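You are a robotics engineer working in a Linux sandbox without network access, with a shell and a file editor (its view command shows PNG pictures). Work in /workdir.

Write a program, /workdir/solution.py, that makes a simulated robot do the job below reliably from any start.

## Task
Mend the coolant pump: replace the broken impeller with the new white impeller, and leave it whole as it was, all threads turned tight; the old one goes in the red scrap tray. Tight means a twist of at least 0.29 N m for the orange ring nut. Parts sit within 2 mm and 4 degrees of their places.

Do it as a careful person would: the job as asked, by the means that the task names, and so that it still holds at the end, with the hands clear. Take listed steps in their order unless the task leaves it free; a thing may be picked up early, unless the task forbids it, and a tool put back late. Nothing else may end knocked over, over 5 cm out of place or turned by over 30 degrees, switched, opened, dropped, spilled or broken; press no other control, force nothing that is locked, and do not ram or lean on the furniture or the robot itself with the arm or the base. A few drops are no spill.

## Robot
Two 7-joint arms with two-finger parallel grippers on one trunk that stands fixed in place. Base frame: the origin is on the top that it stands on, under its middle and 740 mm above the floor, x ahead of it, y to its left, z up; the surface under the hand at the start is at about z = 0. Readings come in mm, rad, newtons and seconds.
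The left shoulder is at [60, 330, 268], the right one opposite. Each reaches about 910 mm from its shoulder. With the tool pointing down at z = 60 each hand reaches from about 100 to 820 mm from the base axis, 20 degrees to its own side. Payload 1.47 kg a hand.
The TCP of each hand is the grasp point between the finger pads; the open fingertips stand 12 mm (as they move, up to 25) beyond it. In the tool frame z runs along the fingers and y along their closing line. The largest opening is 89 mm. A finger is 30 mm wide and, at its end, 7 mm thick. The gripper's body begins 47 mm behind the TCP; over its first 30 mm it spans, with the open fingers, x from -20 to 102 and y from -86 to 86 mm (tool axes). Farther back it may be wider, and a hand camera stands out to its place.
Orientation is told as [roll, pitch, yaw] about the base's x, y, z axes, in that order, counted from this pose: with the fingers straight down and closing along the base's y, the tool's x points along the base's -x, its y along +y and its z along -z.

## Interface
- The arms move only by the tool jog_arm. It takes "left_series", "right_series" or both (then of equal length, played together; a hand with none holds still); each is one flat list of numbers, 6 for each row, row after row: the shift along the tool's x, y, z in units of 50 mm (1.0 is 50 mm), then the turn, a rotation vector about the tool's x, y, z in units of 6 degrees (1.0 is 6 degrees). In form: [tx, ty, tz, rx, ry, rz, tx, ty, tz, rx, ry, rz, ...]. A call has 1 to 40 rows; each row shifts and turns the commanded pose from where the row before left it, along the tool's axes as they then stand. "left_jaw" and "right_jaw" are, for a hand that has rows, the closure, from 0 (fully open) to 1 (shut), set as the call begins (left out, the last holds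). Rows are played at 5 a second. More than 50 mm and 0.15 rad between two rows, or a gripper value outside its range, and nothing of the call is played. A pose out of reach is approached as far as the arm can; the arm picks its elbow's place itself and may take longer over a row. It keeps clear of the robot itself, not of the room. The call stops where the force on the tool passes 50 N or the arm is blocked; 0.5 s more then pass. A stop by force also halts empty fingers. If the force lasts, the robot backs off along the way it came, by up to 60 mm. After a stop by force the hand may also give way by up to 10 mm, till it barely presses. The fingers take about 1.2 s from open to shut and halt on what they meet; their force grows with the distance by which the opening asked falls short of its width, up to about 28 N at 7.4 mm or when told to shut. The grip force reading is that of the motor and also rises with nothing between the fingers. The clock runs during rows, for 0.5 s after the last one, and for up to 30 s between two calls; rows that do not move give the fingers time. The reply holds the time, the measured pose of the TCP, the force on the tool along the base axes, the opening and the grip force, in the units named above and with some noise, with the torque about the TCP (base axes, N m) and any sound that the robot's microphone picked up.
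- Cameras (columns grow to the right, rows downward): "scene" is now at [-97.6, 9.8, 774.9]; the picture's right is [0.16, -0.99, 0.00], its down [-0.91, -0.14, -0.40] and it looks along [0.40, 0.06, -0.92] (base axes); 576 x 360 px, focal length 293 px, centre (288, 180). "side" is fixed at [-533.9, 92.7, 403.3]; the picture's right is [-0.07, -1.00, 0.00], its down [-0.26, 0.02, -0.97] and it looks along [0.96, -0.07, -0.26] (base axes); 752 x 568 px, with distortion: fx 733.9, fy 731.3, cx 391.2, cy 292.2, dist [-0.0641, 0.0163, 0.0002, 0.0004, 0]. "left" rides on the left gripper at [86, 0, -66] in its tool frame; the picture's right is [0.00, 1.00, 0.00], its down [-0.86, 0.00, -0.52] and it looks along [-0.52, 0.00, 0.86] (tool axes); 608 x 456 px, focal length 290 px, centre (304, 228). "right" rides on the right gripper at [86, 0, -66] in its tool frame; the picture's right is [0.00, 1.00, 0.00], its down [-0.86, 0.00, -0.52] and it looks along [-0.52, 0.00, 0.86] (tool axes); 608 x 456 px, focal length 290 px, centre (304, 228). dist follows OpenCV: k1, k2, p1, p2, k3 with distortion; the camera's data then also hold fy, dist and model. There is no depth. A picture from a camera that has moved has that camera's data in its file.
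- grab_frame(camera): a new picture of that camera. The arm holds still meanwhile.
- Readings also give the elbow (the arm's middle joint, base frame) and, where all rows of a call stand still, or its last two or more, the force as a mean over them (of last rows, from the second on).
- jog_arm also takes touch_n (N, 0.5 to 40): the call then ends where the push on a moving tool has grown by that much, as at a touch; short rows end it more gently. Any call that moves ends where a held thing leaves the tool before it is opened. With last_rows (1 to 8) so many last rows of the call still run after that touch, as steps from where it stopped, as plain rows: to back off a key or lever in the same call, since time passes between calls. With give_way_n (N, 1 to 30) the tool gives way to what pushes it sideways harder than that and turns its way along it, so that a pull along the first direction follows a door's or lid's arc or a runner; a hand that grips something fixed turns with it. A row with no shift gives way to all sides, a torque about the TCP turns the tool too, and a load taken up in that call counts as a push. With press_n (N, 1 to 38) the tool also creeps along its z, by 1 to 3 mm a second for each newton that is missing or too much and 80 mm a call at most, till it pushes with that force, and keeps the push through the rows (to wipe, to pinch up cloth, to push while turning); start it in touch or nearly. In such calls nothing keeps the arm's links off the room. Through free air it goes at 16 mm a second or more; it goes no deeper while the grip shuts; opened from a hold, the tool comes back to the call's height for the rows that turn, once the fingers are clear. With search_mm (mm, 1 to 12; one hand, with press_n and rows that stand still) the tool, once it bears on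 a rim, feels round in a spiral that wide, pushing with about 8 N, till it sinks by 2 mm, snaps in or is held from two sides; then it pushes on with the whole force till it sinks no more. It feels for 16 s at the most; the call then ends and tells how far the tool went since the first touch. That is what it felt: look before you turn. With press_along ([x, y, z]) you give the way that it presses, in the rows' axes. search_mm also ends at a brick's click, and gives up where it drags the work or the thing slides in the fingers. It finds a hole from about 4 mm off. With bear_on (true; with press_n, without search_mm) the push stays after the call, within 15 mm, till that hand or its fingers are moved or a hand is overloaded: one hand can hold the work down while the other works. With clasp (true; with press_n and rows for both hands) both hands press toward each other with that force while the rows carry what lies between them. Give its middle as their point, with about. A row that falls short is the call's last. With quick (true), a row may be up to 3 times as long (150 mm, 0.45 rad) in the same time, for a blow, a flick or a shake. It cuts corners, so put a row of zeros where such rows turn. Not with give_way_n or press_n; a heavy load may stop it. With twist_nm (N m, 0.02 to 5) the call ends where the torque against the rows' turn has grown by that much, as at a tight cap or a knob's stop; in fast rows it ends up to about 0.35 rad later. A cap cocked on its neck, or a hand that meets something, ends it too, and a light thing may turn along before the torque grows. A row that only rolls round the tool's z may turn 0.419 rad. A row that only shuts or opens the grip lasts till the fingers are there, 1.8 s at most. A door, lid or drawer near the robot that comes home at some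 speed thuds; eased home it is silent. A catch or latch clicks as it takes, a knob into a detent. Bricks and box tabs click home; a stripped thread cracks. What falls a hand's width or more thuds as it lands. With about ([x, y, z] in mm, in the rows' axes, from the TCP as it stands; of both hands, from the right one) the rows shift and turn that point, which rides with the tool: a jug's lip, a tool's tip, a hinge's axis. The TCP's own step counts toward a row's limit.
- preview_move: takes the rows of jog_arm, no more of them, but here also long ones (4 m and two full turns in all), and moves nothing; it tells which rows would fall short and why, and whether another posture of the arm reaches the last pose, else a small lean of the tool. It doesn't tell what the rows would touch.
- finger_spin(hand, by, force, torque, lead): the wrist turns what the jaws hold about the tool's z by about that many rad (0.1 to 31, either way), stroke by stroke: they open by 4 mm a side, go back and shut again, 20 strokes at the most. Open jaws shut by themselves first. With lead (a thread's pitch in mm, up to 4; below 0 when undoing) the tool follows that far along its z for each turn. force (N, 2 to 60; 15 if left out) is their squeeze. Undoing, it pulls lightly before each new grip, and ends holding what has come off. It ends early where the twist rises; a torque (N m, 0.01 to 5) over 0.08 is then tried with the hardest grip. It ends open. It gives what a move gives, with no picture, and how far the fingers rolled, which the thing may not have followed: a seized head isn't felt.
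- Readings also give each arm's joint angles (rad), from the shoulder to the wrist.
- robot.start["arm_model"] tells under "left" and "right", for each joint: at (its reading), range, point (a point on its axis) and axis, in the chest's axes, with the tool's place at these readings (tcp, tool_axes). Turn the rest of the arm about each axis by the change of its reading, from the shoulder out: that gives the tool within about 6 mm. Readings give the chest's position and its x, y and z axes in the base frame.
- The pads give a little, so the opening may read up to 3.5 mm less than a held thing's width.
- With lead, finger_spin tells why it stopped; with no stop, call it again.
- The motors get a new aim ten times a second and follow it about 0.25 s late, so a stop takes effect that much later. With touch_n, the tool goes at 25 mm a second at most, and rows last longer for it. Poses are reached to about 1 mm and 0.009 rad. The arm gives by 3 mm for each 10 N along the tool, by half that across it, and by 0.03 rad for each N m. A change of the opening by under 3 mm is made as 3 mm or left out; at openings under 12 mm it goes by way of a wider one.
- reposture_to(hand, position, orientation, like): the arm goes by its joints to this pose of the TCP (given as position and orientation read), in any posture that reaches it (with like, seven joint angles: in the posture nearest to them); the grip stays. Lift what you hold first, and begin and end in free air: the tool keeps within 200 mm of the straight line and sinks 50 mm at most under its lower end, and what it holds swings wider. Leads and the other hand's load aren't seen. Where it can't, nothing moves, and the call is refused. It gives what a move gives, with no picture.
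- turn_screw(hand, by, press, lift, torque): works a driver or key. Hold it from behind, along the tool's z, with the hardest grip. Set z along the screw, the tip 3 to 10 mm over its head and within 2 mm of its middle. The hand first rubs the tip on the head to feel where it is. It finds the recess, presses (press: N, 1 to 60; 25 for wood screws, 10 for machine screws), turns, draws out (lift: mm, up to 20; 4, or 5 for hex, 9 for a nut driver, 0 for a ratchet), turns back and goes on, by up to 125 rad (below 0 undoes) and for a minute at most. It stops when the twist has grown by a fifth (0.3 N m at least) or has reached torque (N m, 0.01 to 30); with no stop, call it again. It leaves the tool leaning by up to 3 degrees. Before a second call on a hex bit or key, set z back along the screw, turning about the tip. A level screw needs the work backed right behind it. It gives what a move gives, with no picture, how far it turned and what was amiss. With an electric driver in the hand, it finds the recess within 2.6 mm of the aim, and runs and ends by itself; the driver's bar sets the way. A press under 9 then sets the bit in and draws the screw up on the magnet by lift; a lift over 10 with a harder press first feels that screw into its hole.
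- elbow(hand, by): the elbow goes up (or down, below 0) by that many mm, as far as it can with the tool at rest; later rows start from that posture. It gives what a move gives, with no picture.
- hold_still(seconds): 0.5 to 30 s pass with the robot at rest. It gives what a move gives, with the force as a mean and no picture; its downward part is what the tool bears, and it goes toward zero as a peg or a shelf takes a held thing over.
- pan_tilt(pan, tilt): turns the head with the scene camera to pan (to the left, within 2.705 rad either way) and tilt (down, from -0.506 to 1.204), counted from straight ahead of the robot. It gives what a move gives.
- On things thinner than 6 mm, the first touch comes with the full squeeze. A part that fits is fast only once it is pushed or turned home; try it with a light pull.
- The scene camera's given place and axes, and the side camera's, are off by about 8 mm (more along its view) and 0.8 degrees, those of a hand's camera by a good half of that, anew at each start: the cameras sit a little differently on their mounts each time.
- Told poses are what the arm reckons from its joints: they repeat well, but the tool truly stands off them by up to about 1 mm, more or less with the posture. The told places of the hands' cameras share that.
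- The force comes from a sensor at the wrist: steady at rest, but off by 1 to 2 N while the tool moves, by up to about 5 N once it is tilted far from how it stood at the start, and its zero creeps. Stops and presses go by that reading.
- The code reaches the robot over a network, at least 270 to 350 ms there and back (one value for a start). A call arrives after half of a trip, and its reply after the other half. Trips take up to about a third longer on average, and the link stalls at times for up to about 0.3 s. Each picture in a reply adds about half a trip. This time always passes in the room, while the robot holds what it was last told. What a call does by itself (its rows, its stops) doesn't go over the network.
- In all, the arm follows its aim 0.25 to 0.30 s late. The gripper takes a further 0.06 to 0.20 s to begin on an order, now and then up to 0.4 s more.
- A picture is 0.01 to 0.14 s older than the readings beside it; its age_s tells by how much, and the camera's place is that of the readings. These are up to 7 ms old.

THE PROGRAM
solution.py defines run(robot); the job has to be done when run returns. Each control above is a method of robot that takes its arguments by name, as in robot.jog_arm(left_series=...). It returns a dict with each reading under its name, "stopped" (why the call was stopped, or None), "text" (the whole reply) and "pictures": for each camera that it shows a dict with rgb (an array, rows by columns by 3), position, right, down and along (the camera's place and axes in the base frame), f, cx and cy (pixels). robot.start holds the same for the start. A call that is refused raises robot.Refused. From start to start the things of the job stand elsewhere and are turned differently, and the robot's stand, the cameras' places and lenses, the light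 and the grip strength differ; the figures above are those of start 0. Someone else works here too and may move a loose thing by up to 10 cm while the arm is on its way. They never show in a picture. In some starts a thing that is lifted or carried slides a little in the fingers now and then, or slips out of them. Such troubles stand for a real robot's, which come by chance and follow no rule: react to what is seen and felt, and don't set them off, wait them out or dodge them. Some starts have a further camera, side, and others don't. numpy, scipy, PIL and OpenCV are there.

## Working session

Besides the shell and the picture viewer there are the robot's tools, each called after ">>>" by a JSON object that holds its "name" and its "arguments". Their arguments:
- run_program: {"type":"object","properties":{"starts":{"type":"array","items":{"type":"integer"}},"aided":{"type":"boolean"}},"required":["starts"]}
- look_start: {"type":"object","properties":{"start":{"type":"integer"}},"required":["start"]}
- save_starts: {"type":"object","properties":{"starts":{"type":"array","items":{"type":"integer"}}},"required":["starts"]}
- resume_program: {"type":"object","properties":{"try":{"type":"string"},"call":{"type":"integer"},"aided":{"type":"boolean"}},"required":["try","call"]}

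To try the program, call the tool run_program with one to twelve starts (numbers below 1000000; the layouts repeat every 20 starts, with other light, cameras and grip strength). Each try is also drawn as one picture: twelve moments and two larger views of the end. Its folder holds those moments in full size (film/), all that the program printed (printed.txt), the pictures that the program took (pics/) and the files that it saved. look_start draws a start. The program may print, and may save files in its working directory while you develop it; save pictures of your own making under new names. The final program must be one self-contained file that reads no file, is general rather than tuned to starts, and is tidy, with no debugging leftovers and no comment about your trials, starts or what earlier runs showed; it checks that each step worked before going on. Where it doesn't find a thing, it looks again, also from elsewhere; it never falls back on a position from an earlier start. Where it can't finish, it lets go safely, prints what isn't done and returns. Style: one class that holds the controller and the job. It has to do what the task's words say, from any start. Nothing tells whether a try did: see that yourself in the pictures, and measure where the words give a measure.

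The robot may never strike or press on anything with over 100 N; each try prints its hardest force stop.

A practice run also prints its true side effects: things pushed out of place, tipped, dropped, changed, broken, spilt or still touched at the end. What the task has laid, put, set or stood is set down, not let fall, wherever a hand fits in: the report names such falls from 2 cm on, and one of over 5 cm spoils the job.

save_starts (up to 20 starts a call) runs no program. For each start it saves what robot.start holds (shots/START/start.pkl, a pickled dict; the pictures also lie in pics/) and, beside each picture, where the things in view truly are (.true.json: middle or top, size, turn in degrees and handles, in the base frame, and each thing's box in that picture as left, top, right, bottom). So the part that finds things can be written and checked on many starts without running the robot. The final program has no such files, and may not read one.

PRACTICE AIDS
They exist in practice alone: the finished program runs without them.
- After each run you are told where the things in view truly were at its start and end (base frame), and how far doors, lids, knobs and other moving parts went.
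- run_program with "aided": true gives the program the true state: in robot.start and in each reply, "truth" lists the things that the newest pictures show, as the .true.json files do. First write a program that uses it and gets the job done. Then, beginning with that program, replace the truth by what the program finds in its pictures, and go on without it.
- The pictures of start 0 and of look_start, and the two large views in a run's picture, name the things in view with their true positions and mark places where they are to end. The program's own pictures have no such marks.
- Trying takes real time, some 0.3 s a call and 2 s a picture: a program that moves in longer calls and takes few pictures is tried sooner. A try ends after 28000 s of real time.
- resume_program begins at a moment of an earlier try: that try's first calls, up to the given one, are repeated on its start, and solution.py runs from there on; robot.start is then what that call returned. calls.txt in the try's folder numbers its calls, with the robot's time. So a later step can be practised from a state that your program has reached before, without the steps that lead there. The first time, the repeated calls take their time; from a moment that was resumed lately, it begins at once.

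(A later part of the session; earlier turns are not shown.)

```bash
cd /workdir && sed -n 520,1000p dev/main.py
```

```text
        view.grain[view.hidden > 0] = 0
        return view

    def hide_fingers(self, view, opening, margin):
        half, tip = opening / 2, self.finger_length(opening)
        pad = [(15.5, half, half + 8, tip, tip - 20), (15.5, half, half + 13, tip - 20, tip - 45)]
        link = [(18, half + 3, half + 26, tip - 38, tip - 55), (20, half + 6, half + 45, tip - 70, tip - 80)]
        mask = np.zeros_like(view.hidden)
        for side, boxes in itertools.product((-1, 1), (pad, link)):
            corners = np.array([(x, side * y, z) for wide, *span in boxes
                                for x in (-wide, wide) for y in span[:2] for z in span[2:]])
            pixels = self.project(view, view.tcp + corners @ view.tool_axes.T)
            cv2.fillConvexPoly(mask, cv2.convexHull(np.int32(pixels)), 1)
        view.hidden |= cv2.dilate(mask, np.ones((margin, margin), np.uint8))

    @staticmethod
    def mounted(view, offset):
        """Place and axes of a camera that sits off its told ones by a shift and a turn."""
        eye, axes = view.told
        return eye + axes @ offset[:3], axes @ Rotation.from_rotvec(offset[3:]).as_matrix()

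    @staticmethod
    def project(view, points):
        local = (points - view.eye) @ view.axes
        return view.centre + view.f * local[..., :2] / np.maximum(local[..., 2:], 1)

    @staticmethod
    def cast(view, pixels, height):
        """Where the rays through pixels meet a level plane."""
        rays = np.c_[(np.atleast_2d(pixels) - view.centre) / view.f, np.ones(len(np.atleast_2d(pixels)))] @ view.axes.T
        return view.eye + rays * (height - view.eye[2]) / np.minimum(rays[:, 2:], -1e-3)

    @staticmethod
    def sample(image, pixels):
        pixels = pixels.astype(np.float32)
        return cv2.remap(image, pixels[..., 0], pixels[..., 1], cv2.INTER_LINEAR)

    @staticmethod
    def colours(view):
        """Masks of the plain colours of the bench, judged against the white of the table."""
        rgb = cv2.GaussianBlur(view.rgb.astype(np.float32), (0, 0), 0.7) + 1
        pale = (rgb.min(2) > 0.86 * rgb.max(2)) & (rgb.min(2) > 70)
        white = np.median(rgb[pale], 0) if pale.mean() > 0.03 else np.ones(3)
        hue, colour, _ = cv2.split(cv2.cvtColor(np.float32(rgb / white), cv2.COLOR_RGB2HSV))
        lit = rgb.max(2) > 40
        return SimpleNamespace(
            mat=lit & (hue > 195) & (hue < 222) & (colour > 0.13) & (colour < 0.36),
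            blue=lit & (hue > 210) & (hue < 235) & (colour > 0.55),
            red=lit & ((hue < 14) | (hue > 350)) & (colour > 0.4),
            orange=lit & (hue >= 15) & (hue < 38) & (colour > 0.36))

    @staticmethod
    def blobs(mask, least):
        """Connected patches as arrays of pixels, the largest first."""
        _, labels, stats, _ = cv2.connectedComponentsWithStats(mask.astype(np.uint8))
        sizes = stats[1:, cv2.CC_STAT_AREA]
        return [np.argwhere(labels == i + 1)[:, ::-1] for i in np.argsort(-sizes) if sizes[i] >= least]

    # ------------------------------------------------------------------ fitting round shapes

    def outline(self, shape, foot, axis, eye):
        """Points and tangents of a shape's rims and flanks as seen from eye."""
        towards = eye - foot - axis * (axis @ (eye - foot))
        reach = max(np.linalg.norm(towards), 1e-6)
        frame = np.array([towards / reach, np.cross(axis, towards / reach), axis])
        points, tangents = [], []
        for radius, height in shape.rims:
            angle = np.linspace(0, 2 * np.pi, int(14 + 1.5 * radius), endpoint=False)
            points.append(np.c_[radius * np.cos(angle), radius * np.sin(angle), 0 * angle + height])
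            tangents.append(np.c_[-np.sin(angle), np.cos(angle), 0 * angle])
        for (radius, low, last, high), side in itertools.product(shape.sides, (-1, 1)):
            slope, heights = (last - radius) / (high - low), np.arange(low, high + 1, 2.5)
            angle = side * np.arccos(np.clip((radius + slope * (axis @ (eye - foot) - low)) / reach, -1, 1))
            spoke = np.array([np.cos(angle), np.sin(angle), 0])
            points.append(np.outer(radius + slope * (heights - low), spoke) + np.outer(heights, UP))
            tangents.append([UP + slope * spoke] * len(heights))
        return foot + np.vstack(points) @ frame, np.vstack(tangents) @ frame

    def in_sight(self, points, eye, solids):
        """Which points no solid, given as (shape, foot, axis), hides from eye."""
        rays = points[:, None] + self.unit(eye - points)[:, None] * np.arange(1, 75, 1.5)[:, None]
        clear = np.ones(len(points), bool)
        for shape, foot, axis in solids:
            height = (rays - foot) @ axis
            radius = np.sqrt(np.maximum(np.sum((rays - foot) ** 2, 2) - height ** 2, 0))
            rows, columns = np.clip(height * 4 + 40.5, 0, 599), np.clip(radius * 4 + 0.5, 0, 199)
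            clear &= ~shape.section[rows.astype(int), columns.astype(int)].any(1)
        return clear

    def solids(self, but):
        """What stands about and may hide the edges of a shape."""
        return [(s, s.foot, s.axis) for s in (*self.parts, self.housing) if s is not but and s.foot is not None]

    def normals(self, view, points, tangents):
        pixels = self.project(view, points)
        return pixels, self.unit(self.project(view, points + 0.2 * tangents) - pixels)[..., ::-1] * (1, -1)

    def agreement(self, view, shape, foot, axis, shifts=np.zeros((1, 3))):
        """How well the picture's edges run along a shape's outline, up to 1, for many shifts of it."""
        points, tangents = self.outline(shape, foot, axis, view.eye)
        shown = self.in_sight(points, view.eye, [(shape, foot, axis)])
        points, tangents = points[shown], tangents[shown]
        pixels, normals = self.normals(view, points, tangents)
        apart = np.sum((pixels[:, None] - pixels) ** 2, 2) * (np.linalg.norm(foot - view.eye) / view.f) ** 2
        weights = 1 / np.exp(-apart / 8).sum(1)
        whole = weights.sum()
        beside = [solid for solid in self.solids(shape) if np.linalg.norm((solid[1] - foot)[:2]) < 90]
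        shown = self.in_sight(points, view.eye, beside)
        if not shown.any():
            return np.zeros(len(shifts))
        (x, y), weights = normals[shown].T, weights[shown]
        pixels = self.project(view, points[shown] + shifts[:, None])
        wanted = np.c_[x * x - y * y, 2 * x * y] * weights[:, None]
        total = np.einsum("npk,pk->n", self.sample(view.grain, pixels), wanted)
        return total / np.maximum(self.sample(1 - view.hidden, pixels) @ weights, 0.5 * whole)

    def search(self, view, shape, poses, spans, plane=np.eye(3)[:2]):
        """The best (agreement, foot, axis) near some poses.

        spans tells how far to look along the plane's two directions and along the line of sight.
        """
        sight = poses[0][0] - view.eye
        steps = 1.6 * np.linalg.norm(sight) / view.f * np.array([1, 1, 5])
        grid = np.meshgrid(*[np.arange(-int(span / step), int(span / step) + 1) * step
                             for span, step in zip(spans, steps)])
        shifts = np.reshape(grid, (3, -1)).T @ np.vstack([plane, self.unit(sight)])
        best = (-1, *poses[0])
        for foot, axis in poses:
            scores = np.concatenate([self.agreement(view, shape, foot, axis, shifts[i:i + 20000])
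                                     for i in range(0, len(shifts), 20000)])
            if scores.max() > best[0]:
                best = (scores.max(), foot + shifts[scores.argmax()], axis)
        return best

    def nearest_edges(self, view, pixels, normals, reach):
        """Offsets along the normals to the most telling edge near each pixel, and their weights."""
        steps = np.arange(-reach, reach + 0.1, 0.5)
        line = pixels[:, None] + normals[:, None] * steps[:, None]
        gx, gy = self.sample(view.gx, line), self.sample(view.gy, line)
        across = np.linalg.norm(gx * normals[:, None, :1] + gy * normals[:, None, 1:], axis=2)
        square = across ** 2 > 0.8 * (gx ** 2 + gy ** 2).sum(2)
        before, here, after = across[:, :-2], across[:, 1:-1], across[:, 2:]
        peaks = (here >= before) & (here > after) & square[:, 1:-1]
        merit = peaks * np.sqrt(here) * np.exp(-(steps[1:-1] / reach) ** 2)
        pick = np.arange(len(pixels)), merit.argmax(1)
        bend = np.minimum(before[pick] - 2 * here[pick] + after[pick], -1e-9)
        offsets = steps[1:-1][pick[1]] + peaks[pick] * 0.25 * (before[pick] - after[pick]) / bend
        weights = peaks[pick] * np.minimum(here[pick] / (6 * view.noise), 1)
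        return offsets, weights * (self.sample(view.hidden, pixels[:, None])[:, 0] == 0)

    def refine(self, scene, values, spread, start=None, reaches=(4, 3, 2.5, 2, 2)):
        """Fit numbers, known to within spread, so that outlines lie on edges.

        scene(values) lists the sightings as (view, shape, foot, axis).
        """
        prior, values = values, values if start is None else start
        for reach in reaches:
            edges, weights = [], []
            for view, shape, foot, axis in scene(values):
                points, tangents = self.outline(shape, foot, axis, view.eye)
                pixels, normals = self.normals(view, points, tangents)
                offsets, weight = self.nearest_edges(view, pixels, normals, reach)
                edges.append((pixels + normals * offsets[:, None], normals))
                weights.append(weight * self.in_sight(points, view.eye, [(shape, foot, axis), *self.solids(shape)]))

            def misses(trial):
                return np.concatenate([
                    np.sum((self.project(view, self.outline(*rest, view.eye)[0]) - pixels) * normals, 1)
                    for (view, *rest), (pixels, normals) in zip(scene(trial), edges)])

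            miss, change = misses(values), np.zeros(len(values))
            slopes = np.transpose([(misses(values + 1e-3 * nudge) - miss) * 1e3 for nudge in np.diag(spread)])
            for _ in range(6):
                trust = np.concatenate(weights) / (1 + ((miss + slopes @ change) / (reach / 4)) ** 2)
                change = -np.linalg.solve(slopes.T @ (slopes * trust[:, None]) + np.eye(len(values)),
                                          slopes.T @ (trust * miss) + (values - prior) / spread)
            values = values + change * spread
        return values

    def settle(self, view, shape, start, prior, spread, frame=np.eye(3)):
        """Fine fit of one shape, from a start pose, as (agreement, foot, axis).

        spread tells how far it may shift along and turn about the frame's axes from its prior pose.
        """
        half = shape.height / 2

        def placed(values):
            axis = Rotation.from_rotvec(frame @ values[3:]).apply(prior[1])
            return prior[0] + frame @ values[:3] + half * (prior[1] - axis), axis

        shift = start[0] - prior[0] + half * (start[1] - prior[1])
        values = self.refine(lambda v: [(view, shape, *placed(v))], np.zeros(6), np.array(spread),
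                             np.r_[shift @ frame, np.cross(prior[1], start[1]) @ frame])
        return (self.agreement(view, shape, *placed(values))[0], *placed(values))

    def calibrate(self):
        """Look at the pump from several sides to learn its axis and how the hand camera is mounted."""
        shapes = [part for part in (self.nut, self.cover) if part.place == "pump"] or [self.housing]
        shape, first = shapes[0], not self.mount
        self.hover(215)
        views = [self.photo()]
        score, foot, _ = self.search(views[0], shape, [(shape.foot, UP)], (35, 35, 0))
        if score < 0.3:
            raise RuntimeError("the pump is not where it seemed to be")
        if first:
            self.shift_scene(foot - shape.foot)
        self.move((*self.pump[:2], 185, self.pose()[3], 0))
        low, high = self.free_turn()
        low = max(low, high - 4.4)
        for angle in (low, (high - low) / 2, (high - low) / 2):
            self.roll(angle)
            views.append(self.photo())
        sightings = [self.search(view, shape, [(shape.foot, UP)], (18, 18, 10))[1] for view in views]
        lines = np.vstack([np.c_[-view.told[1], np.eye(3)[:, :2]] for view in views])
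        wanted = np.concatenate([foot - (0, 0, shape.foot[2]) for foot in sightings])
        guess = np.linalg.lstsq(lines, wanted, rcond=None)[0]

        def scene(values):
            for view in views:
                view.eye, view.axes = self.mounted(view, values[:6])
            return [(view, s, np.r_[values[6 + 2 * i:8 + 2 * i], s.foot[2]], UP)
                    for view in views for i, s in enumerate(shapes)]

        centres = np.tile(guess[3:], len(shapes))
        values = self.refine(scene, np.r_[np.zeros(6), centres], np.r_[[5] * 3, [0.008] * 3, [5] * len(centres)],
                             np.r_[guess[:3], 0, 0, 0, centres], (6, 4, 3, 2.5, 2, 2))
        if min(self.agreement(*sighting)[0] for sighting in scene(values)) < 0.3:
            raise RuntimeError("the hand camera could not be calibrated")
        self.mount[self.hand], self.pump_seen[self.hand] = values[:6], np.r_[values[6:8], 0]
        if first:
            self.shift_scene(self.pump_seen[self.hand] - self.pump)

    def shift_scene(self, shift):
        """Move all that the scene camera found by its error at the pump."""
        shift = shift * (1, 1, 0)
        self.pump, self.tray, self.mat = self.pump + shift, self.tray + shift, np.float32(self.mat + shift[:2])
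        for block in itertools.chain(*self.fixtures.values()):
            block[:2] += shift[:2]
        for shape in (*self.parts, self.housing):
            if shape.foot is not None:
                shape.foot = shape.foot + shift

    # ------------------------------------------------------------------ finding things

    def survey(self):
        """With both arms out of the way, find the things on the bench from the head."""
        for hand in HANDS:
            self.park(hand)
        for pan in (0.1, 0.6, -0.4):
            self.state = self.robot.pan_tilt(pan=pan, tilt=1.15)
            if self.read_bench(self.photo("scene")):
                if pan != 0.1:
                    self.state = self.robot.pan_tilt(pan=0.1, tilt=1.15)
                return
        raise RuntimeError("the pump and the tray were not found")

    def read_bench(self, view):
        masks = self.colours(view)
        patches = self.blobs(cv2.morphologyEx(np.uint8(masks.mat), cv2.MORPH_OPEN, np.ones((5, 5))), 150)
        spots = [(blob.min(0) + blob.max(0)) / 2 for blob in self.blobs(masks.orange, 18)]
        if not patches or not spots or not self.find_tray(view):
            return False
        cloth = np.vstack([self.cast(view, patch, 0)[:, :2] for patch in patches if len(patch) > len(patches[0]) / 6])
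        self.mat = cv2.convexHull(np.float32(cloth))[:, 0]
        surround = cv2.blur(np.float32(masks.mat), (61, 61))
        spots.sort(key=lambda spot: -surround[int(spot[1]), int(spot[0])])
        self.pump = self.cast(view, spots[0], NUT["seat"] + 6)[0] * (1, 1, 0)
        if cv2.pointPolygonTest(self.mat, tuple(self.pump[:2]), True) < 30:
            return False
        self.housing.foot = self.pump
        for part in (self.nut, self.cover, self.old):
            part.foot = self.pump + part.seat * UP
        along = self.unit(self.tray - self.pump)
        angle = np.arctan2(along[1], along[0])
        self.fixtures["pump"] = [self.block(self.pump, 12, 4, (48, 38), angle), self.block(self.pump, 75, 37),
                                 self.block(self.pump, 120, 29),
                                 self.block(self.pump - 52 * along, 102, 9, (8, 0), angle)]
        self.find_leaflet(view, spots[1:])
        for patch in self.blobs(masks.blue, 2500)[:1]:
            back = np.cross(along, UP) * np.sign(np.cross(along, UP) @ self.pump)
            near = np.percentile(self.cast(view, patch, 0) @ back, 0.5) - 25
            self.fixtures["panel"] = [self.block(back * (near + 500), 2000, 0, (2000, 500), angle)]
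        return True

    def find_tray(self, view):
        """Match the tray's rectangle to the red in a picture."""
        ticks = np.arange(-800, 800, 4.0)
        plane = np.dstack([*np.meshgrid(ticks + 300, ticks), np.full((len(ticks),) * 2, 18.0)])
        votes = np.where(self.colours(view).red, 1, -1) * (1 - view.hidden)
        votes = self.sample(np.float32(votes), self.project(view, plane))
        x, y = np.meshgrid(*[np.arange(-112, 113, 4.0)] * 2)
        best = (0, None, None)
        for angle in np.radians(np.arange(0, 180, 5)):
            out = np.maximum(np.abs(x * np.cos(angle) + y * np.sin(angle)) - 77,
                             np.abs(y * np.cos(angle) - x * np.sin(angle)) - 57)
            pattern = np.where(out < 0, 1, np.where(out < 16, -1, 0))
            scores = cv2.filter2D(votes, -1, np.float32(pattern / np.abs(pattern).sum()))
            if scores.max() > best[0]:
                best = (scores.max(), plane.reshape(-1, 3)[scores.argmax()] * (1, 1, 0), angle)
        if best[0] < 0.45:
            return False
        _, self.tray, self.tray_angle = best
        self.fixtures["tray"] = [
            self.block(self.tray[:2] + out * np.array([np.cos(angle), np.sin(angle)]), 30, 4, (0, half), angle)
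            for angle, out, half in zip(self.tray_angle + np.arange(4) * np.pi / 2, (73, 53) * 2, (53, 73) * 2)]
        return True

    def find_leaflet(self, view, spots):
        """Place the standing leaflet by the two large orange figures in its lower row."""
        figures = [self.cast(view, spot, 55)[0] * (1, 1, 0) for spot in spots]
        pairs = [(abs(np.linalg.norm(a - b) - 270), a, b) for a, b in itertools.combinations(figures, 2)]
        pairs = [pair for pair in pairs if pair[0] < 25]
        if pairs:
            _, a, b = min(pairs, key=lambda pair: pair[0])
            back = self.unit(np.cross(a - b, UP))
            back *= np.sign(back @ (a - self.pump))
            self.fixtures["leaflet"] = [
                self.block((a + b) / 2 + back * (front + 165) / 2, top, 0, ((165 - front) / 2, 218),
                           np.arctan2(back[1], back[0]))
                for front, top in ((-46, 45), (-18, 90), (10, 135), (38, 180), (66, 225), (94, 270))]
        else:
            self.fixtures["leaflet"] = [self.block(figure, 270, 120) for figure in figures]

    def right_colour(self, view, part, foot, axis):
        """Whether both halves of a part's picture are orange or brown, or else grey or white, as they should be."""
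        rows, columns = np.argwhere(cv2.erode(part.section, np.ones((7, 7))))[::13].T
        heights, sides = rows / 4 - 10, columns / 4 * (-1) ** np.arange(len(rows))
        points = foot + np.outer(heights, axis) + np.outer(sides, self.unit(np.cross(axis, view.eye - foot)))
        pixels = self.project(view, points)[None]
        shown = self.in_sight(points, view.eye, self.solids(part)) & (self.sample(1 - view.hidden, pixels)[0] > 0)
        red, green, blue = self.sample(view.rgb, pixels)[0].T + 1.0
        if part in (self.nut, self.old):
            right = (red > 1.4 * blue) & (green > 1.1 * blue)
        else:
            right = (red < 1.4 * blue) & (red > 0.55 * blue)
        if shown.sum() < 20 or (part is self.new and np.percentile(green[shown], 85) < 0.33 * np.percentile(view.rgb, 90)):
            return False
        halves = [shown & (upper == (heights > 0.6 * part.height)) for upper in (False, True)]
        return all(right[half].mean() > 0.55 for half in halves if half.sum() > 8)

    def without_mouth(self, view):
        """A picture with the edges of the pump's mouth taken out, as they are easily mistaken for a part's."""
        turn = np.linspace(0, 2 * np.pi, 40)
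        rims = [self.pump + np.c_[radius * np.cos(turn), radius * np.sin(turn), 0 * turn + 119] for radius in (19, 26)]
        mouth = cv2.fillPoly(np.zeros_like(view.hidden), [np.int32(self.project(view, rim)) for rim in rims], 1)
        return SimpleNamespace(**{**vars(view), "grain": view.grain * (1 - mouth[..., None])})

    def fit_freely(self, view, part, poses, spans):
        """The best fit near some poses for a part that may lean on something."""
        view = self.without_mouth(view) if self.at_pump(poses[0][0]) else view
        start = self.search(view, part, poses, spans)[1:]
        return self.settle(view, part, start, start, (4, 4, 4, 0.08, 0.08, 0.15))

    def fit_at_rest(self, view, part, foot, axis, span):
        """The best fit near a pose for a part that rests on the bench, in the tray or on the pump's axis."""
        if self.at_pump(foot):
            heights = [height for height in foot[2] + np.arange(-8, 8.1) if height > part.seat - 1.5] or [part.seat]
            poses = [(self.pump + height * UP, UP) for height in heights]
            start = self.search(view if part is self.cover else self.without_mouth(view), part, poses, (1.5, 1.5, 0))[1:]
            return self.settle(view, part, start, (np.r_[self.pump[:2], start[0][2]], UP),
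                               (0.5, 0.5, 2, 0.012, 0.012, 0.012))
        spot = self.ground(part, foot, axis)
        spot[2] = TRAY_FLOOR if self.in_tray(spot) else 0
        tilt = min(part.rests, key=lambda rest: abs(np.cos(rest) - axis[2]))
        axis = np.r_[np.sin(tilt) * self.unit(axis[:2]), np.cos(tilt)]
        axes = [Rotation.from_rotvec(turn * UP).apply(axis) for turn in (0, -0.15, 0.15)[:1 + 2 * (np.sin(tilt) > 0.1)]]
        start = self.search(view, part, [(self.resting(part, spot, a), a) for a in axes], (span, span, 0))[1:]
        return self.settle(view, part, start, start, (3, 3, 0.7, 0.008, 0.008, 0.1))

    def choose(self, view, part, fits):
        """Note the best of some fits as a part's pose; False if none of them will do."""
        for score, foot, axis in sorted(fits, key=lambda fit: -fit[0]):
            if score > part.faint and self.right_colour(view, part, foot, axis):
                part.foot, part.axis = foot, axis
                return True
        return False

    def spot(self, view, part):
        """Find a part near its last pose; True and noted if it is there."""
        fits = [self.fit_at_rest(view, part, part.foot, part.axis, 12)]
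        if fits[0][0] < part.faint + 0.25:
            score, foot, axis = self.fit_freely(view, part, [(part.foot, part.axis)], (12, 12, 16))
            fits.append((score - 0.1, foot, axis))
        return self.choose(view, part, fits)

    def spot_on_pump(self, view, part):
        """Look whether a part has fallen onto the pump; True and noted if it has."""
        fits = [self.fit_at_rest(view, part, self.pump + (part.seat + 7) * UP, UP, 0)]
        middle = self.pump + (part.seat + 12 + part.height / 2) * UP
        for tilt in (0, 0.14, 0.3):
            poses = [(middle - axis * part.height / 2, axis) for axis in self.tilted([tilt], 8)]
            score, foot, axis = self.fit_freely(view, part, poses, (22, 22, 22))
            fits += [(score - 0.1, foot, axis)] * bool(foot[2] > part.seat - 4)
        return self.choose(view, part, fits)

    def open_to(self, eye, spots):
        """Which spots just above the bench nothing known hides from eye."""
        lines = spots[:, None] + (eye - spots)[:, None] * np.r_[0, np.geomspace(0.03, 0.9, 14)][:, None]
        balls = np.concatenate([lines, np.zeros((*lines.shape[:2], 1))], 2)
        return self.gap_to_blocks(balls, self.room_blocks() + self.robot_blocks()) > 0

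    def scan(self, view, part, least, ruled_out):
        """Look for a part on the bench anywhere in a picture, and give its foot and axis if it is there."""
        ticks = np.arange(-420, 421, 2.5)
        plane = np.dstack([*np.meshgrid(ticks + view.eye[0], ticks + view.eye[1]), np.full((len(ticks),) * 2, 16.0)])
        bare = self.open_to(view.eye, plane[::4, ::4].reshape(-1, 3)).reshape(plane[::4, ::4].shape[:2])
        bare = cv2.resize(np.float32(bare), plane.shape[:2])
        grain = self.sample(view.grain, self.project(view, plane)) * bare[..., None]
        grain *= np.linalg.norm(grain, axis=2, keepdims=True)
        curly = (cv2.GaussianBlur(np.linalg.norm(grain, axis=2), (0, 0), 6)
                 - np.linalg.norm(cv2.GaussianBlur(grain, (0, 0), 6), axis=2))
        peaks = (curly == cv2.dilate(curly, np.ones((13, 13)))) & (curly > 0.03) & (bare > 0.5)
        taken = self.room_blocks(["pump"]) + self.robot_blocks() + [self.block(self.pump, 75, 40)]
        taken += [self.block(spot, 75, 12) for spot in ruled_out]
        best, tilts = (least, None), (0,) if part.last is None else part.rests
        for spot, tilt in itertools.product(plane[peaks][np.argsort(-curly[peaks])[:8]] * (1, 1, 0), tilts):
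            poses = [(self.resting(part, spot, axis), axis) for axis in self.tilted([tilt], 24)]
            score, foot, axis = self.search(view, part, poses, (24, 24, 0))
            if score > best[0] - 0.12 and self.right_colour(view, part, foot, axis):
                score, foot, axis = self.fit_at_rest(view, part, foot, axis, 4)
                middle = np.r_[self.ground(part, foot, axis)[:2], 8, 0]
                if score > best[0] and self.gap_to_blocks(middle[None], taken) > 0:
                    best = score, (foot, axis)
        return best[1]

    def overlooked(self, pose, spots):
        """Which spots the hand camera shows well from a tool pose."""
        axes = self.axes_of(pose)
        eye = pose[:3] + axes @ CAMERA_PLACE
        right, down, along = ((spots - eye) @ axes @ CAMERA_AXES).T
        shown = (np.abs(right) < 0.8 * along) & (down > -0.62 * along) & (down < 0.12 * along)
        shown[shown] = self.open_to(eye, spots[shown])
        return shown

    def overlook(self, aim, height, spots, chances):
        """Take the hand camera to where it shows the most likely spots round aim; False if it cannot."""
        goals = np.array([(aim[0] + x, aim[1] + y, height, yaw, 0) for yaw in self.around(self.pose()[3])[::2]
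                          for x, y in 0.45 * height * np.array([(0, 0), (1, 0), (-1, 0), (0, 1), (0, -1)])])
        gains = np.array([chances[self.overlooked(goal, spots)].sum() for goal in goals])
        goals, gains = goals[gains > 0], gains[gains > 0]
        return len(goals) > 0 and self.travel(goals, 0, FULL_OPENING, extra=-8 * gains / gains.max()) is not None

    def follow_up(self, part, least, ruled_out):
        """Look for a part from here, and at what is found from closer by; True and noted if it is the part."""
        found = self.scan(self.photo(), part, least, ruled_out)
        for _ in range(4):
            if not found:
                break
            lead = self.ground(part, *found)
            near = any(self.overlook(lead, height, lead[None] + 20 * UP, np.ones(1)) for height in (170, 240))
            found = near and self.scan(self.photo(), part, least - 0.04, ruled_out)
            if found and np.linalg.norm(self.ground(part, *found) - lead) < 15:
                part.foot, part.axis = found
                return True
            ruled_out.append(lead)
        return False

    def sweep(self, part, least):
        """Look over the bench with one hand and then the other, beginning where a part was last."""
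        centre = self.pump if part.last is None else part.last
        ticks = np.arange(-630, 631, 30.0)
        unseen = np.array([self.pump + (x, y, 20) for x in ticks for y in ticks if np.hypot(x, y) < 630])
        unseen = unseen[self.gap_to_blocks(np.c_[unseen, np.full(len(unseen), 12)][:, None],
                                           self.room_blocks() + self.robot_blocks()) > 0]
        for hand in sorted(HANDS, key=lambda hand: hand != self.hand):
            spots, ruled_out = unseen, []
            for _ in range(14):
                reach = np.linalg.norm(spots[:, :2] - self.model[hand]["point"][0][:2], axis=1)
                chances = np.exp(-np.linalg.norm((spots - centre)[:, :2], axis=1) / 110) * (reach < 780)
                if not chances.any():
                    break
                self.use(hand)
                aim, doubts = spots[chances.argmax()], len(ruled_out)
                if not self.overlook(aim, 280, spots, chances):
                    spots = spots[np.linalg.norm(spots - aim, axis=1) > 120]
                    continue
                pose = self.pose()
                if self.follow_up(part, least, ruled_out):
                    return True
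                if len(ruled_out) == doubts:
                    unseen = unseen[~self.overlooked(pose, unseen)]
```

```bash
cd /workdir && sed -n 1000,1422p dev/main.py
```

```text
                    unseen = unseen[~self.overlooked(pose, unseen)]
                    spots = spots[~self.overlooked(pose, spots) & (np.linalg.norm(spots - aim, axis=1) > 20)]
        return False

    def look_for(self, part):
        """Find a part that is missing: on the pump if it was lost near there, else on the bench."""
        if part.last is not None and part.last[2] > 60 and np.linalg.norm((part.last - self.pump)[:2]) < 120:
            self.hover(200)
            if self.spot_on_pump(self.photo(), part):
                part.place = "astray"
                return
        if not any(self.sweep(part, part.faint + margin) for margin in (0.12, 0.04)):
            raise RuntimeError(f"the {part.name} was not found")
        part.place = "astray" if self.in_tray(self.ground(part, part.foot, part.axis)) else "bench"

    def measure_load(self, view, earlier):
        """Look how the held part sits between the fingers, by the edges that have stayed put in two pictures."""
        part, frame = self.held, view.tool_axes
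        stayed = np.sum(view.grain * earlier.grain, 2) / (np.sum(view.grain ** 2, 2) + 1e-3)
        stayed = np.clip(1.5 * stayed, 0, 1)[..., None]
        view = SimpleNamespace(**{**vars(view), **{name: stayed * vars(view)[name] for name in ("gx", "gy", "grain")}})
        prior = view.tcp + frame @ part.in_hand[0], frame @ part.in_hand[1]
        pinch = prior[0] + np.mean(part.shank) * prior[1] - 4 * UP
        axes = [Rotation.from_rotvec(turn * frame[:, 1]).apply(prior[1]) for turn in np.arange(-0.48, 0.5, 0.06)]
        start = self.search(view, part, [(pinch - np.mean(part.shank) * axis, axis) for axis in axes],
                            (13, 1, 11), np.array([view.axes[:, 1], frame[:, 1]]))[1:]
        slid = self.settle(view, part, start, start, (3, 0.7, 3, 0.005, 0.04, 0.005), frame)
        still = self.settle(view, part, prior, prior, (0.4, 0.7, 0.4, 0.005, 0.01, 0.005), frame)
        score, foot, axis = slid if slid[0] > still[0] + 0.04 else still
        if score > 0.35:
            part.in_hand = frame.T @ (foot - view.tcp), frame.T @ axis

    # ------------------------------------------------------------------ handling parts

    def grips(self, part, foot, axis, yaw, leans=None):
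        """Tool poses that take a part by as much of its shank as they can, from all sides that allow it."""
        upright = axis[2] > 0.95
        yaws = self.around(yaw)
        if abs(axis[2]) < 0.95:
            yaws = yaw + (np.arctan2(axis[1], axis[0]) - yaw) % np.pi + np.pi * np.arange(-2, 2)
        if leans is None:
            leans = LEANS if upright else np.arange(-0.75, 1.1, 0.15)
        floor = foot[2] + part.tips if upright else self.ground(part, foot, axis)[2] + 2.5
        tip = self.finger_length(part.width)
        shank = foot + np.outer(np.arange(part.shank[0], part.shank[1] + 0.1), axis)
        corners = np.array([(x, 0, z) for x in (-15, 15) for z in (tip, tip - 45)])
        offsets = np.array([(x, 0, tip - depth) for x in np.arange(-12, 13, 1.5) for depth in np.arange(-8, 22, 0.5)])
        poses = []
        for turn, lean in itertools.product(yaws, leans):
            axes = self.axes_of(np.array([0, 0, 0, turn, lean]))
            tcp = shank.mean(0) - offsets @ axes.T
            pads = tcp[:, None] + corners @ axes.T
            clear = (pads[..., 2] >= floor - 1e-6) & ((pads - foot) @ axis >= part.shank[0] if part is not self.nut else True)
            x, _, z = np.moveaxis((shank - tcp[:, None]) @ axes, 2, 0)
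            taken = np.clip(np.minimum(12 - np.abs(x), tip - z), 0, 1).sum(1)
            merit = np.where(clear.all(1), taken - 0.2 * np.abs(offsets[:, 0]) - 0.01 * np.abs(offsets[:, 2] - tip + 12), 0)
            if merit.max() > 4:
                poses.append((*tcp[merit.argmax()], turn, lean))
        return np.reshape(poses, (-1, 5))

    def grip_here(self, part):
        """The grip on a part that is nearest to how the hand stands."""
        here = self.pose()
        poses = self.grips(part, part.foot, part.axis, here[3], [here[4] * (abs(here[4]) > 0.04)])
        poses = poses[np.abs(poses[:, 3] - here[3]) < 0.4]
        if not len(poses):
            raise RuntimeError(f"the {part.name} does not lie as it seemed to")
        return poses[0]

    @staticmethod
    def settings(part, slant, place):
        """Leans at which to set down a part that is upright at lean slant, as (lean, cost)."""
        tilts = [(0.0, 0.0)]
        if place != "pump":
            tilts = [(side * (rest + off * part.sway), (9 if place == "bench" else 1) * i + 5 * abs(off) * part.sway)
                     for i, rest in enumerate(part.rests) for off in (0, 0.5, 1) for side in (-1, 1)]
        leans = {round((slant + tilt + np.pi) % (2 * np.pi) - np.pi, 6): cost for tilt, cost in tilts}
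        options = sorted(((lean, cost) for lean, cost in leans.items() if -0.85 < lean < 1.25),
                         key=lambda option: option[1] + 3 * abs(option[0]))
        return options[:1 if abs(slant) < 0.6 else 4]

    def holding_at(self, spot, yaw, lean):
        """The tool pose at which the held part rests on a spot."""
        axes = self.axes_of(np.array([0, 0, 0, yaw, lean]))
        offset, axis = self.held.in_hand
        return np.r_[self.resting(self.held, spot, axes @ axis) - axes @ offset, yaw, lean]

    def slant(self):
        """The lean at which the held part is upright."""
        return np.arctan2(self.held.in_hand[1][0], -self.held.in_hand[1][2])

    def reach_for(self, part, place=None):
        """Bring the open fingers round a part, in a grip that suits the place it goes to."""
        goals = self.grips(part, part.foot, part.axis, self.pose()[3], None if place else LEANS[:1])
        extra = 0.0
        if part.axis[2] < 0.95:
            slants = [np.arctan2(x, -z) for x, _, z in part.axis @ self.axes_of(goals)]
            extra = [min((cost + 4 * abs(lean) for lean, cost in self.settings(part, slant, "bench")), default=30)
                     for slant in slants]
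        elif place in ("pump", "tray"):
            onward = self.ease(self.hand, part, self.destination(part, place))
            extra = [onward.get(lean, 20) for lean in goals[:, 4]]
        spot = self.ground(part, part.foot, part.axis)
        rise = max(part.height, 53 - spot[2]) - (part.tips if part.axis[2] > 0.95 else 3) + 14
        if self.travel(goals, rise, part.opening, self.spared(spot, part), extra) is None:
            raise RuntimeError(f"there is no clear way to the {part.name}")
        for stage in ("over", "round"):
            last = part.foot
            if not self.spot(self.photo(), part):
                part.foot, part.last = None, last
                raise RuntimeError(f"the {part.name} is not where it was")
            if np.linalg.norm(part.foot - last) > (15 if stage == "over" else 6):
                raise RuntimeError(f"the {part.name} has moved")
            goal = self.grip_here(part)
            if stage == "over":
                self.move(np.r_[goal[:2], self.pose()[2], goal[3:]])
            if self.move(goal, step=5, touch=6):
                raise RuntimeError(f"the fingers met something on their way to the {part.name}")

    def close_on(self, part):
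        self.grip(0)
        if abs(self.read("grip_width") - part.width) > 4:
            self.grip(part.opening)
            raise RuntimeError(f"the fingers missed the {part.name}")
        tcp, axes = self.tool()
        part.in_hand = axes.T @ (part.foot - tcp) * (1, 0, 1), self.unit(axes.T @ part.axis * (1, 0, 1))

    def lift_out(self, part):
        """Lift the gripped part clear of what it stood in or on."""
        spot, before = self.ground(part, part.foot, part.axis), part.place
        self.held, part.foot, part.place = part, None, "hand"
        if self.move(self.lifted(20 if self.at_pump(spot) else 6), step=5, touch=12):
            self.release(before)
            raise RuntimeError(f"the {part.name} is stuck")
        self.move(self.lifted(max(self.brim(spot) + 20 - self.ground(part, *self.load())[2], 0)), step=25)

    def brim(self, spot):
        """The height that a load has to pass at a spot."""
        if not self.at_pump(spot):
            return 30 if self.in_tray(spot) else 10
        tops = [p.foot[2] + p.height for p in self.parts if p.foot is not None and self.at_pump(p.foot)]
        return max([self.housing.height, *tops])

    def release(self, place):
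        part = self.held
        part.foot, part.axis = self.load()
        part.place, self.held = place, None
        self.grip(part.opening)

    def free_spots(self, part, failed):
        """Places on the mat with room for a part and for the hand round it, the best first."""
        low, high = self.mat.min(0), self.mat.max(0)
        spots = np.array([(x, y, 0) for x in np.arange(low[0], high[0], 15) for y in np.arange(low[1], high[1], 15)
                          if cv2.pointPolygonTest(self.mat, (x, y), True) > part.radius + 8
                          and not self.in_tray(np.array([x, y, 0]))])
        balls = np.c_[spots + UP, np.zeros(len(spots))][:, None]
        room = self.gap_to_blocks(balls, self.room_blocks())
        own = self.gap_to_blocks(balls, self.robot_blocks())
        from_pump = np.linalg.norm(spots - self.pump, axis=1)
        from_base = np.linalg.norm(spots[:, :2] - self.model[self.hand]["point"][0][:2], axis=1)
        merit = (np.minimum(room, 70) + np.minimum(own, 130) + np.minimum(from_pump, 150) - 0.15 * from_pump
                 - np.maximum(np.abs(from_base - 420) - 130, 0))
        chosen = []
        for i in np.argsort(-merit):
            if room[i] > part.radius + 22 and all(np.linalg.norm(spots[i] - spot) > 50 for spot in chosen + failed):
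                chosen.append(spots[i])
        return chosen[:5]

    def carry(self, place, failed):
        """Carry the held part over a place and line it up. Returns the spot and the pose to go down to."""
        part = self.held
        spots = self.free_spots(part, failed) if place == "bench" else [self.destination(part, place)]
        if not spots:
            raise RuntimeError("there is no room on the mat")
        options = [(spot, yaw, lean, cost) for spot in spots for yaw in self.around(self.pose()[3])
                   for lean, cost in self.settings(part, self.slant(), place)]
        goals = np.array([self.holding_at(*option[:3]) for option in options])
        rise = self.brim(spots[0]) + 20 - spots[0][2]
        goal = self.travel(goals, rise + (60 if place == "tray" else 35), None, self.spared(spots[0]),
                           [option[3] for option in options])
        if goal is None:
            raise RuntimeError(f"there is no clear way for the {part.name} to the {place}")
        spot = options[np.abs(goals - goal).sum(1).argmin()][0]
        tilt, earlier = goal[4] - self.slant(), self.photo()
        if place == "tray":
            if not self.find_tray(earlier):
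                raise RuntimeError("the tray is not where it was")
            if np.linalg.norm(self.destination(part, place) - spot) > 25:
                return self.carry(place, failed)
            spot = self.destination(part, place)
        self.move(goal + (0, 0, rise, 0, 0), step=15)
        self.measure_load(self.photo(), earlier)
        goal = self.holding_at(spot, self.pose()[3], (tilt + self.slant() + np.pi) % (2 * np.pi) - np.pi)
        self.move(goal + (0, 0, rise, 0, 0))
        return spot, goal

    def height_over(self, spot):
        return self.ground(self.held, *self.load())[2] - spot[2]

    def lower(self, spot, goal):
        """Lower the held part until it bears, feeling for the opening at the pump. True if it is down on its spot."""
        fitting = self.at_pump(spot)
        gate = self.held.gate if fitting else 3
        near = goal + (0, 0, gate + 4, 0, 0)
        if not (self.move(near, step=5, touch=3) or self.move(near)
                or self.move(goal - (0, 0, 9, 0, 0), step=2, touch=3)):
            return False
        if fitting and 2 < self.height_over(spot) < gate + 4:
            self.play(np.zeros((2, 6)), press_n=6, search_mm=6, press_along=(-UP @ self.tool()[1]).tolist())
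        return self.height_over(spot) < (3 if fitting else 10)

    def put(self, place):
        """Set the held part down on the bench, in the tray or in the pump, and see how it has ended."""
        part, failed = self.held, []
        while not self.lower(*(aim := self.carry(place, failed))):
            failed.append(aim[0])
            if len(failed) > 2:
                raise RuntimeError(f"the {part.name} does not go down to its place")
            self.move(self.lifted(25), step=10)
        spot = aim[0]
        self.release("astray")
        self.move(self.lifted(part.height - part.tips + (10 if part.axis[2] > 0.99 else 45)), step=15)
        if place != "pump":
            tilt = min(part.rests, key=lambda rest: abs(rest - np.arccos(np.clip(part.axis[2], -1, 1))))
            part.axis = np.r_[np.sin(tilt) * self.unit(part.axis[:2]), np.cos(tilt)]
            part.foot = self.resting(part, spot, part.axis)
        if not self.spot(self.photo(), part):
            part.foot, part.last = None, spot
        elif place != "pump" or self.seated(part, spot[2]):
            part.place = place

    def fetch(self, part, place):
        """Pick a part up with the hand that suits it and its place best."""
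        other = HANDS[self.hand == "left"]
        cost = self.effort(self.hand, part, place)
        if cost > 7 and self.effort(other, part, place) < cost - 5:
            self.use(other)
        self.reach_for(part, place)
        self.close_on(part)
        self.lift_out(part)

    def bring(self, part, place):
        """Take a part to a place; one that has toppled is first stood up on the bench."""
        toppled = part.axis[2] < 0.9
        if part is self.nut and place == "bench" and self.at_pump(part.foot) and part.foot[2] < part.seat + LOOSE + 3:
            self.unscrew()
        else:
            self.fetch(part, place)
        self.put("bench" if toppled and place == "pump" else place)

    # ------------------------------------------------------------------ the thread

    def free_turn(self):
        """How far the hand can turn over the pump from where it stands, clockwise (below 0) and against."""
        ends = []
        for way in (-1, 1):
            path = self.pose() + np.outer(way * 0.2 * np.arange(36), (0, 0, 0, 1, 0))
            cost = self.strain(self.hand, self.read("joint angles"), path[None], NUT["opening"], self.spared(self.pump))
            count = int(np.logical_and.accumulate(np.isfinite(cost[0])).sum()) - 1
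            while count > 1 and not self.allowed(path[:count]):
                count -= 2
            ends.append(way * 0.2 * max(count - 1, 0))
        if ends[1] - ends[0] < 1.2:
            raise RuntimeError("no room to turn the hand over the pump")
        return ends

    def roll(self, angle, pitch=0.0, pace=0.3, **guard):
        """Turn the hand about the upright, counter-clockwise and upwards along a thread if positive."""
        count = int(np.ceil(abs(angle) / pace))
        row = np.array([0, 0, -angle / (2 * np.pi) * pitch / 50, 0, 0, -np.degrees(angle) / 6]) / max(count, 1)
        return self.play(np.tile(row, (count, 1)), **guard)

    def wind_up(self, way, most):
        """Turn the open hand back, take the nut, and tell how far it can now be turned that way."""
        self.grip(self.nut.opening)
        back, forth = np.abs(self.free_turn())[::way]
        back = np.clip(most - forth, 0, back)
        self.roll(-way * back)
        self.nut.foot, self.nut.axis = np.r_[self.pump[:2], self.nut.foot[2]], UP
        self.move(self.grip_here(self.nut))
        self.close_on(self.nut)
        return min(back + forth, most)

    def unscrew(self):
        """Turn the nut until a light pull lifts it off."""
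        nut = self.nut
        self.use(self.turner)
        self.reach_for(nut)
        for _ in range(24):
            angle = self.wind_up(1, max((nut.seat + LOOSE + 0.4 - nut.foot[2]) / PITCH * 2 * np.pi, 1.5))
            self.roll(angle, PITCH)
            nut.foot = nut.foot + angle / (2 * np.pi) * PITCH * UP
            if nut.foot[2] > nut.seat + LOOSE and not self.move(self.lifted(5), step=2, touch=5):
                nut.foot = nut.foot + 5 * UP
                self.lift_out(nut)
                return
            if nut.foot[2] > nut.seat + LOOSE + 3:
                break
        self.grip(nut.opening)
        raise RuntimeError("the ring nut does not come off")

    def twist(self):
        """The steady twist on the tool about the upright."""
        self.state = self.robot.hold_still(seconds=0.5)
        return self.read("torque")[2]

    def tighten(self):
        """Turn the nut on in small steps; True if the twist on it is read as tight more than once."""
        self.grip(self.nut.opening)
        idle, twists = self.twist(), []
        for _ in range(int(self.wind_up(-1, 0.45) / 0.035)):
            self.roll(-0.035)
            twists.append(self.twist() - idle)
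        self.grip(self.nut.opening)
        return sum(twist > TIGHT for twist in twists) > 1

    def run_down(self):
        """Turn the nut down its thread until it resists at its seat; False if it jams on the way."""
        nut, jams = self.nut, 0
        for _ in range(24):
            brisk = (nut.foot[2] - nut.seat - 0.8) / PITCH * 2 * np.pi
            angle = self.wind_up(-1, max(brisk, 0) + 5)
            brisk = np.clip(brisk, 0, angle)
            stopped = self.roll(-brisk, PITCH, twist_nm=0.2) or self.roll(brisk - angle, PITCH, 0.1, twist_nm=0.2)
            nut.foot = nut.foot - angle / (2 * np.pi) * PITCH * UP
            self.grip(nut.opening)
            if stopped or nut.foot[2] < nut.seat:
                if not self.spot(self.photo(), nut):
                    raise RuntimeError("the ring nut is not seen on the pump")
                if stopped and nut.foot[2] < nut.seat + 1.5:
                    return True
                jams += 1
            if jams > 3:
                break
        return False

    def screw_on(self):
        """Run the nut down, tighten it and look at it. If it jams, the cover under it is in doubt."""
        self.use(self.turner)
        self.reach_for(self.nut)
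        if not self.run_down():
            self.cover.place = "astray"
            raise RuntimeError("the ring nut does not come home")
        if not (any(self.tighten() for _ in range(3)) and any(self.tighten() for _ in range(3))):
            raise RuntimeError("the ring nut is not tight yet")
        self.move(self.lifted(35), step=15)
        view = self.photo()
        self.tight = all(self.spot(view, part) and self.seated(part, part.seat) for part in (self.nut, self.cover))
        if not self.tight:
            raise RuntimeError("the ring nut and the cover are not seen in their seats")

    # ------------------------------------------------------------------ the job

    def prepare(self):
        """Find the pump, choose the hand for the thread and get it ready."""
        self.survey()
        turner = min(HANDS, key=lambda hand: 2 * self.ease(hand, self.nut, self.nut.foot).get(0.0, 50)
                     + self.effort(hand, self.old, "tray"))
        self.use(turner)
        self.turner = turner

    def unplaced(self):
        """The parts that are not yet where they are to end, with their places, in the order of the job."""
        goals = [(self.old, "tray"), (self.new, "pump"), (self.cover, "pump"), (self.nut, "pump")]
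        return list(itertools.dropwhile(lambda goal: goal[0].place == goal[1], goals))

    def next_step(self):
        """What has to be done next as things stand, as (words, action, arguments); None at the end."""
        if not self.turner:
            return "find the pump and the tray", self.prepare
        if self.held:
            return f"set the {self.held.name} down", self.put, "bench"
        for part in self.parts:
            if part.foot is None:
                return f"find the {part.name}", self.look_for, part
        unplaced = self.unplaced()
        if not unplaced:
            return None if self.tight else ("screw the ring nut tight", self.screw_on)
        in_the_way = [(part, "bench") for part, _ in unplaced[:0:-1] if part.place != "bench"]
        part, place = (in_the_way + unplaced)[0]
        return f"bring the {part.name} to the {place}", self.bring, part, place

    def attempt(self, action, *arguments):
        """Do something; after a mishap tell of it and get the hand clear of the work. True if all went well."""
        try:
            action(*arguments)
            return True
        except (RuntimeError, self.robot.Refused) as mishap:
            print(f"Mishap: {mishap}.")
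        if action != self.back_off:
            self.attempt(self.back_off)
        return False

    def back_off(self):
        if self.hand:
            if self.shut and not self.held:
                self.grip(float(np.clip(self.read("grip_width") + 14, 40, FULL_OPENING)))
            self.rise_to(self.brim(self.pose()[:3]) + 85)

    def let_go(self):
        """Lower the held part onto whatever is below it and leave it there."""
        self.move(self.lifted(-self.ground(self.held, *self.load())[2] - 5), step=5, touch=3)
        self.release("astray")

    def mend(self):
        tries, mishaps = Counter(), 0
        while (step := self.next_step()) and tries[step[0]] < 8 and mishaps < 4:
            tries[step[0]] += 1
            mishaps = 0 if self.attempt(*step[1:]) else mishaps + 1
        if self.held:
            self.attempt(self.put, "bench")
        if self.held:
            self.attempt(self.let_go)
        self.attempt(self.stow)
        if step:
            undone = [f"the {part.name} is not set in the {place}" for part, place in self.unplaced()]
            print(f"Could not {step[0]}. Not done: {'; '.join(undone + ['the ring nut is not tightened'])}.")
        else:
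            print("The pump is mended and the broken impeller is in the scrap tray.")


def run(robot):
    PumpRepair(robot).mend()
```

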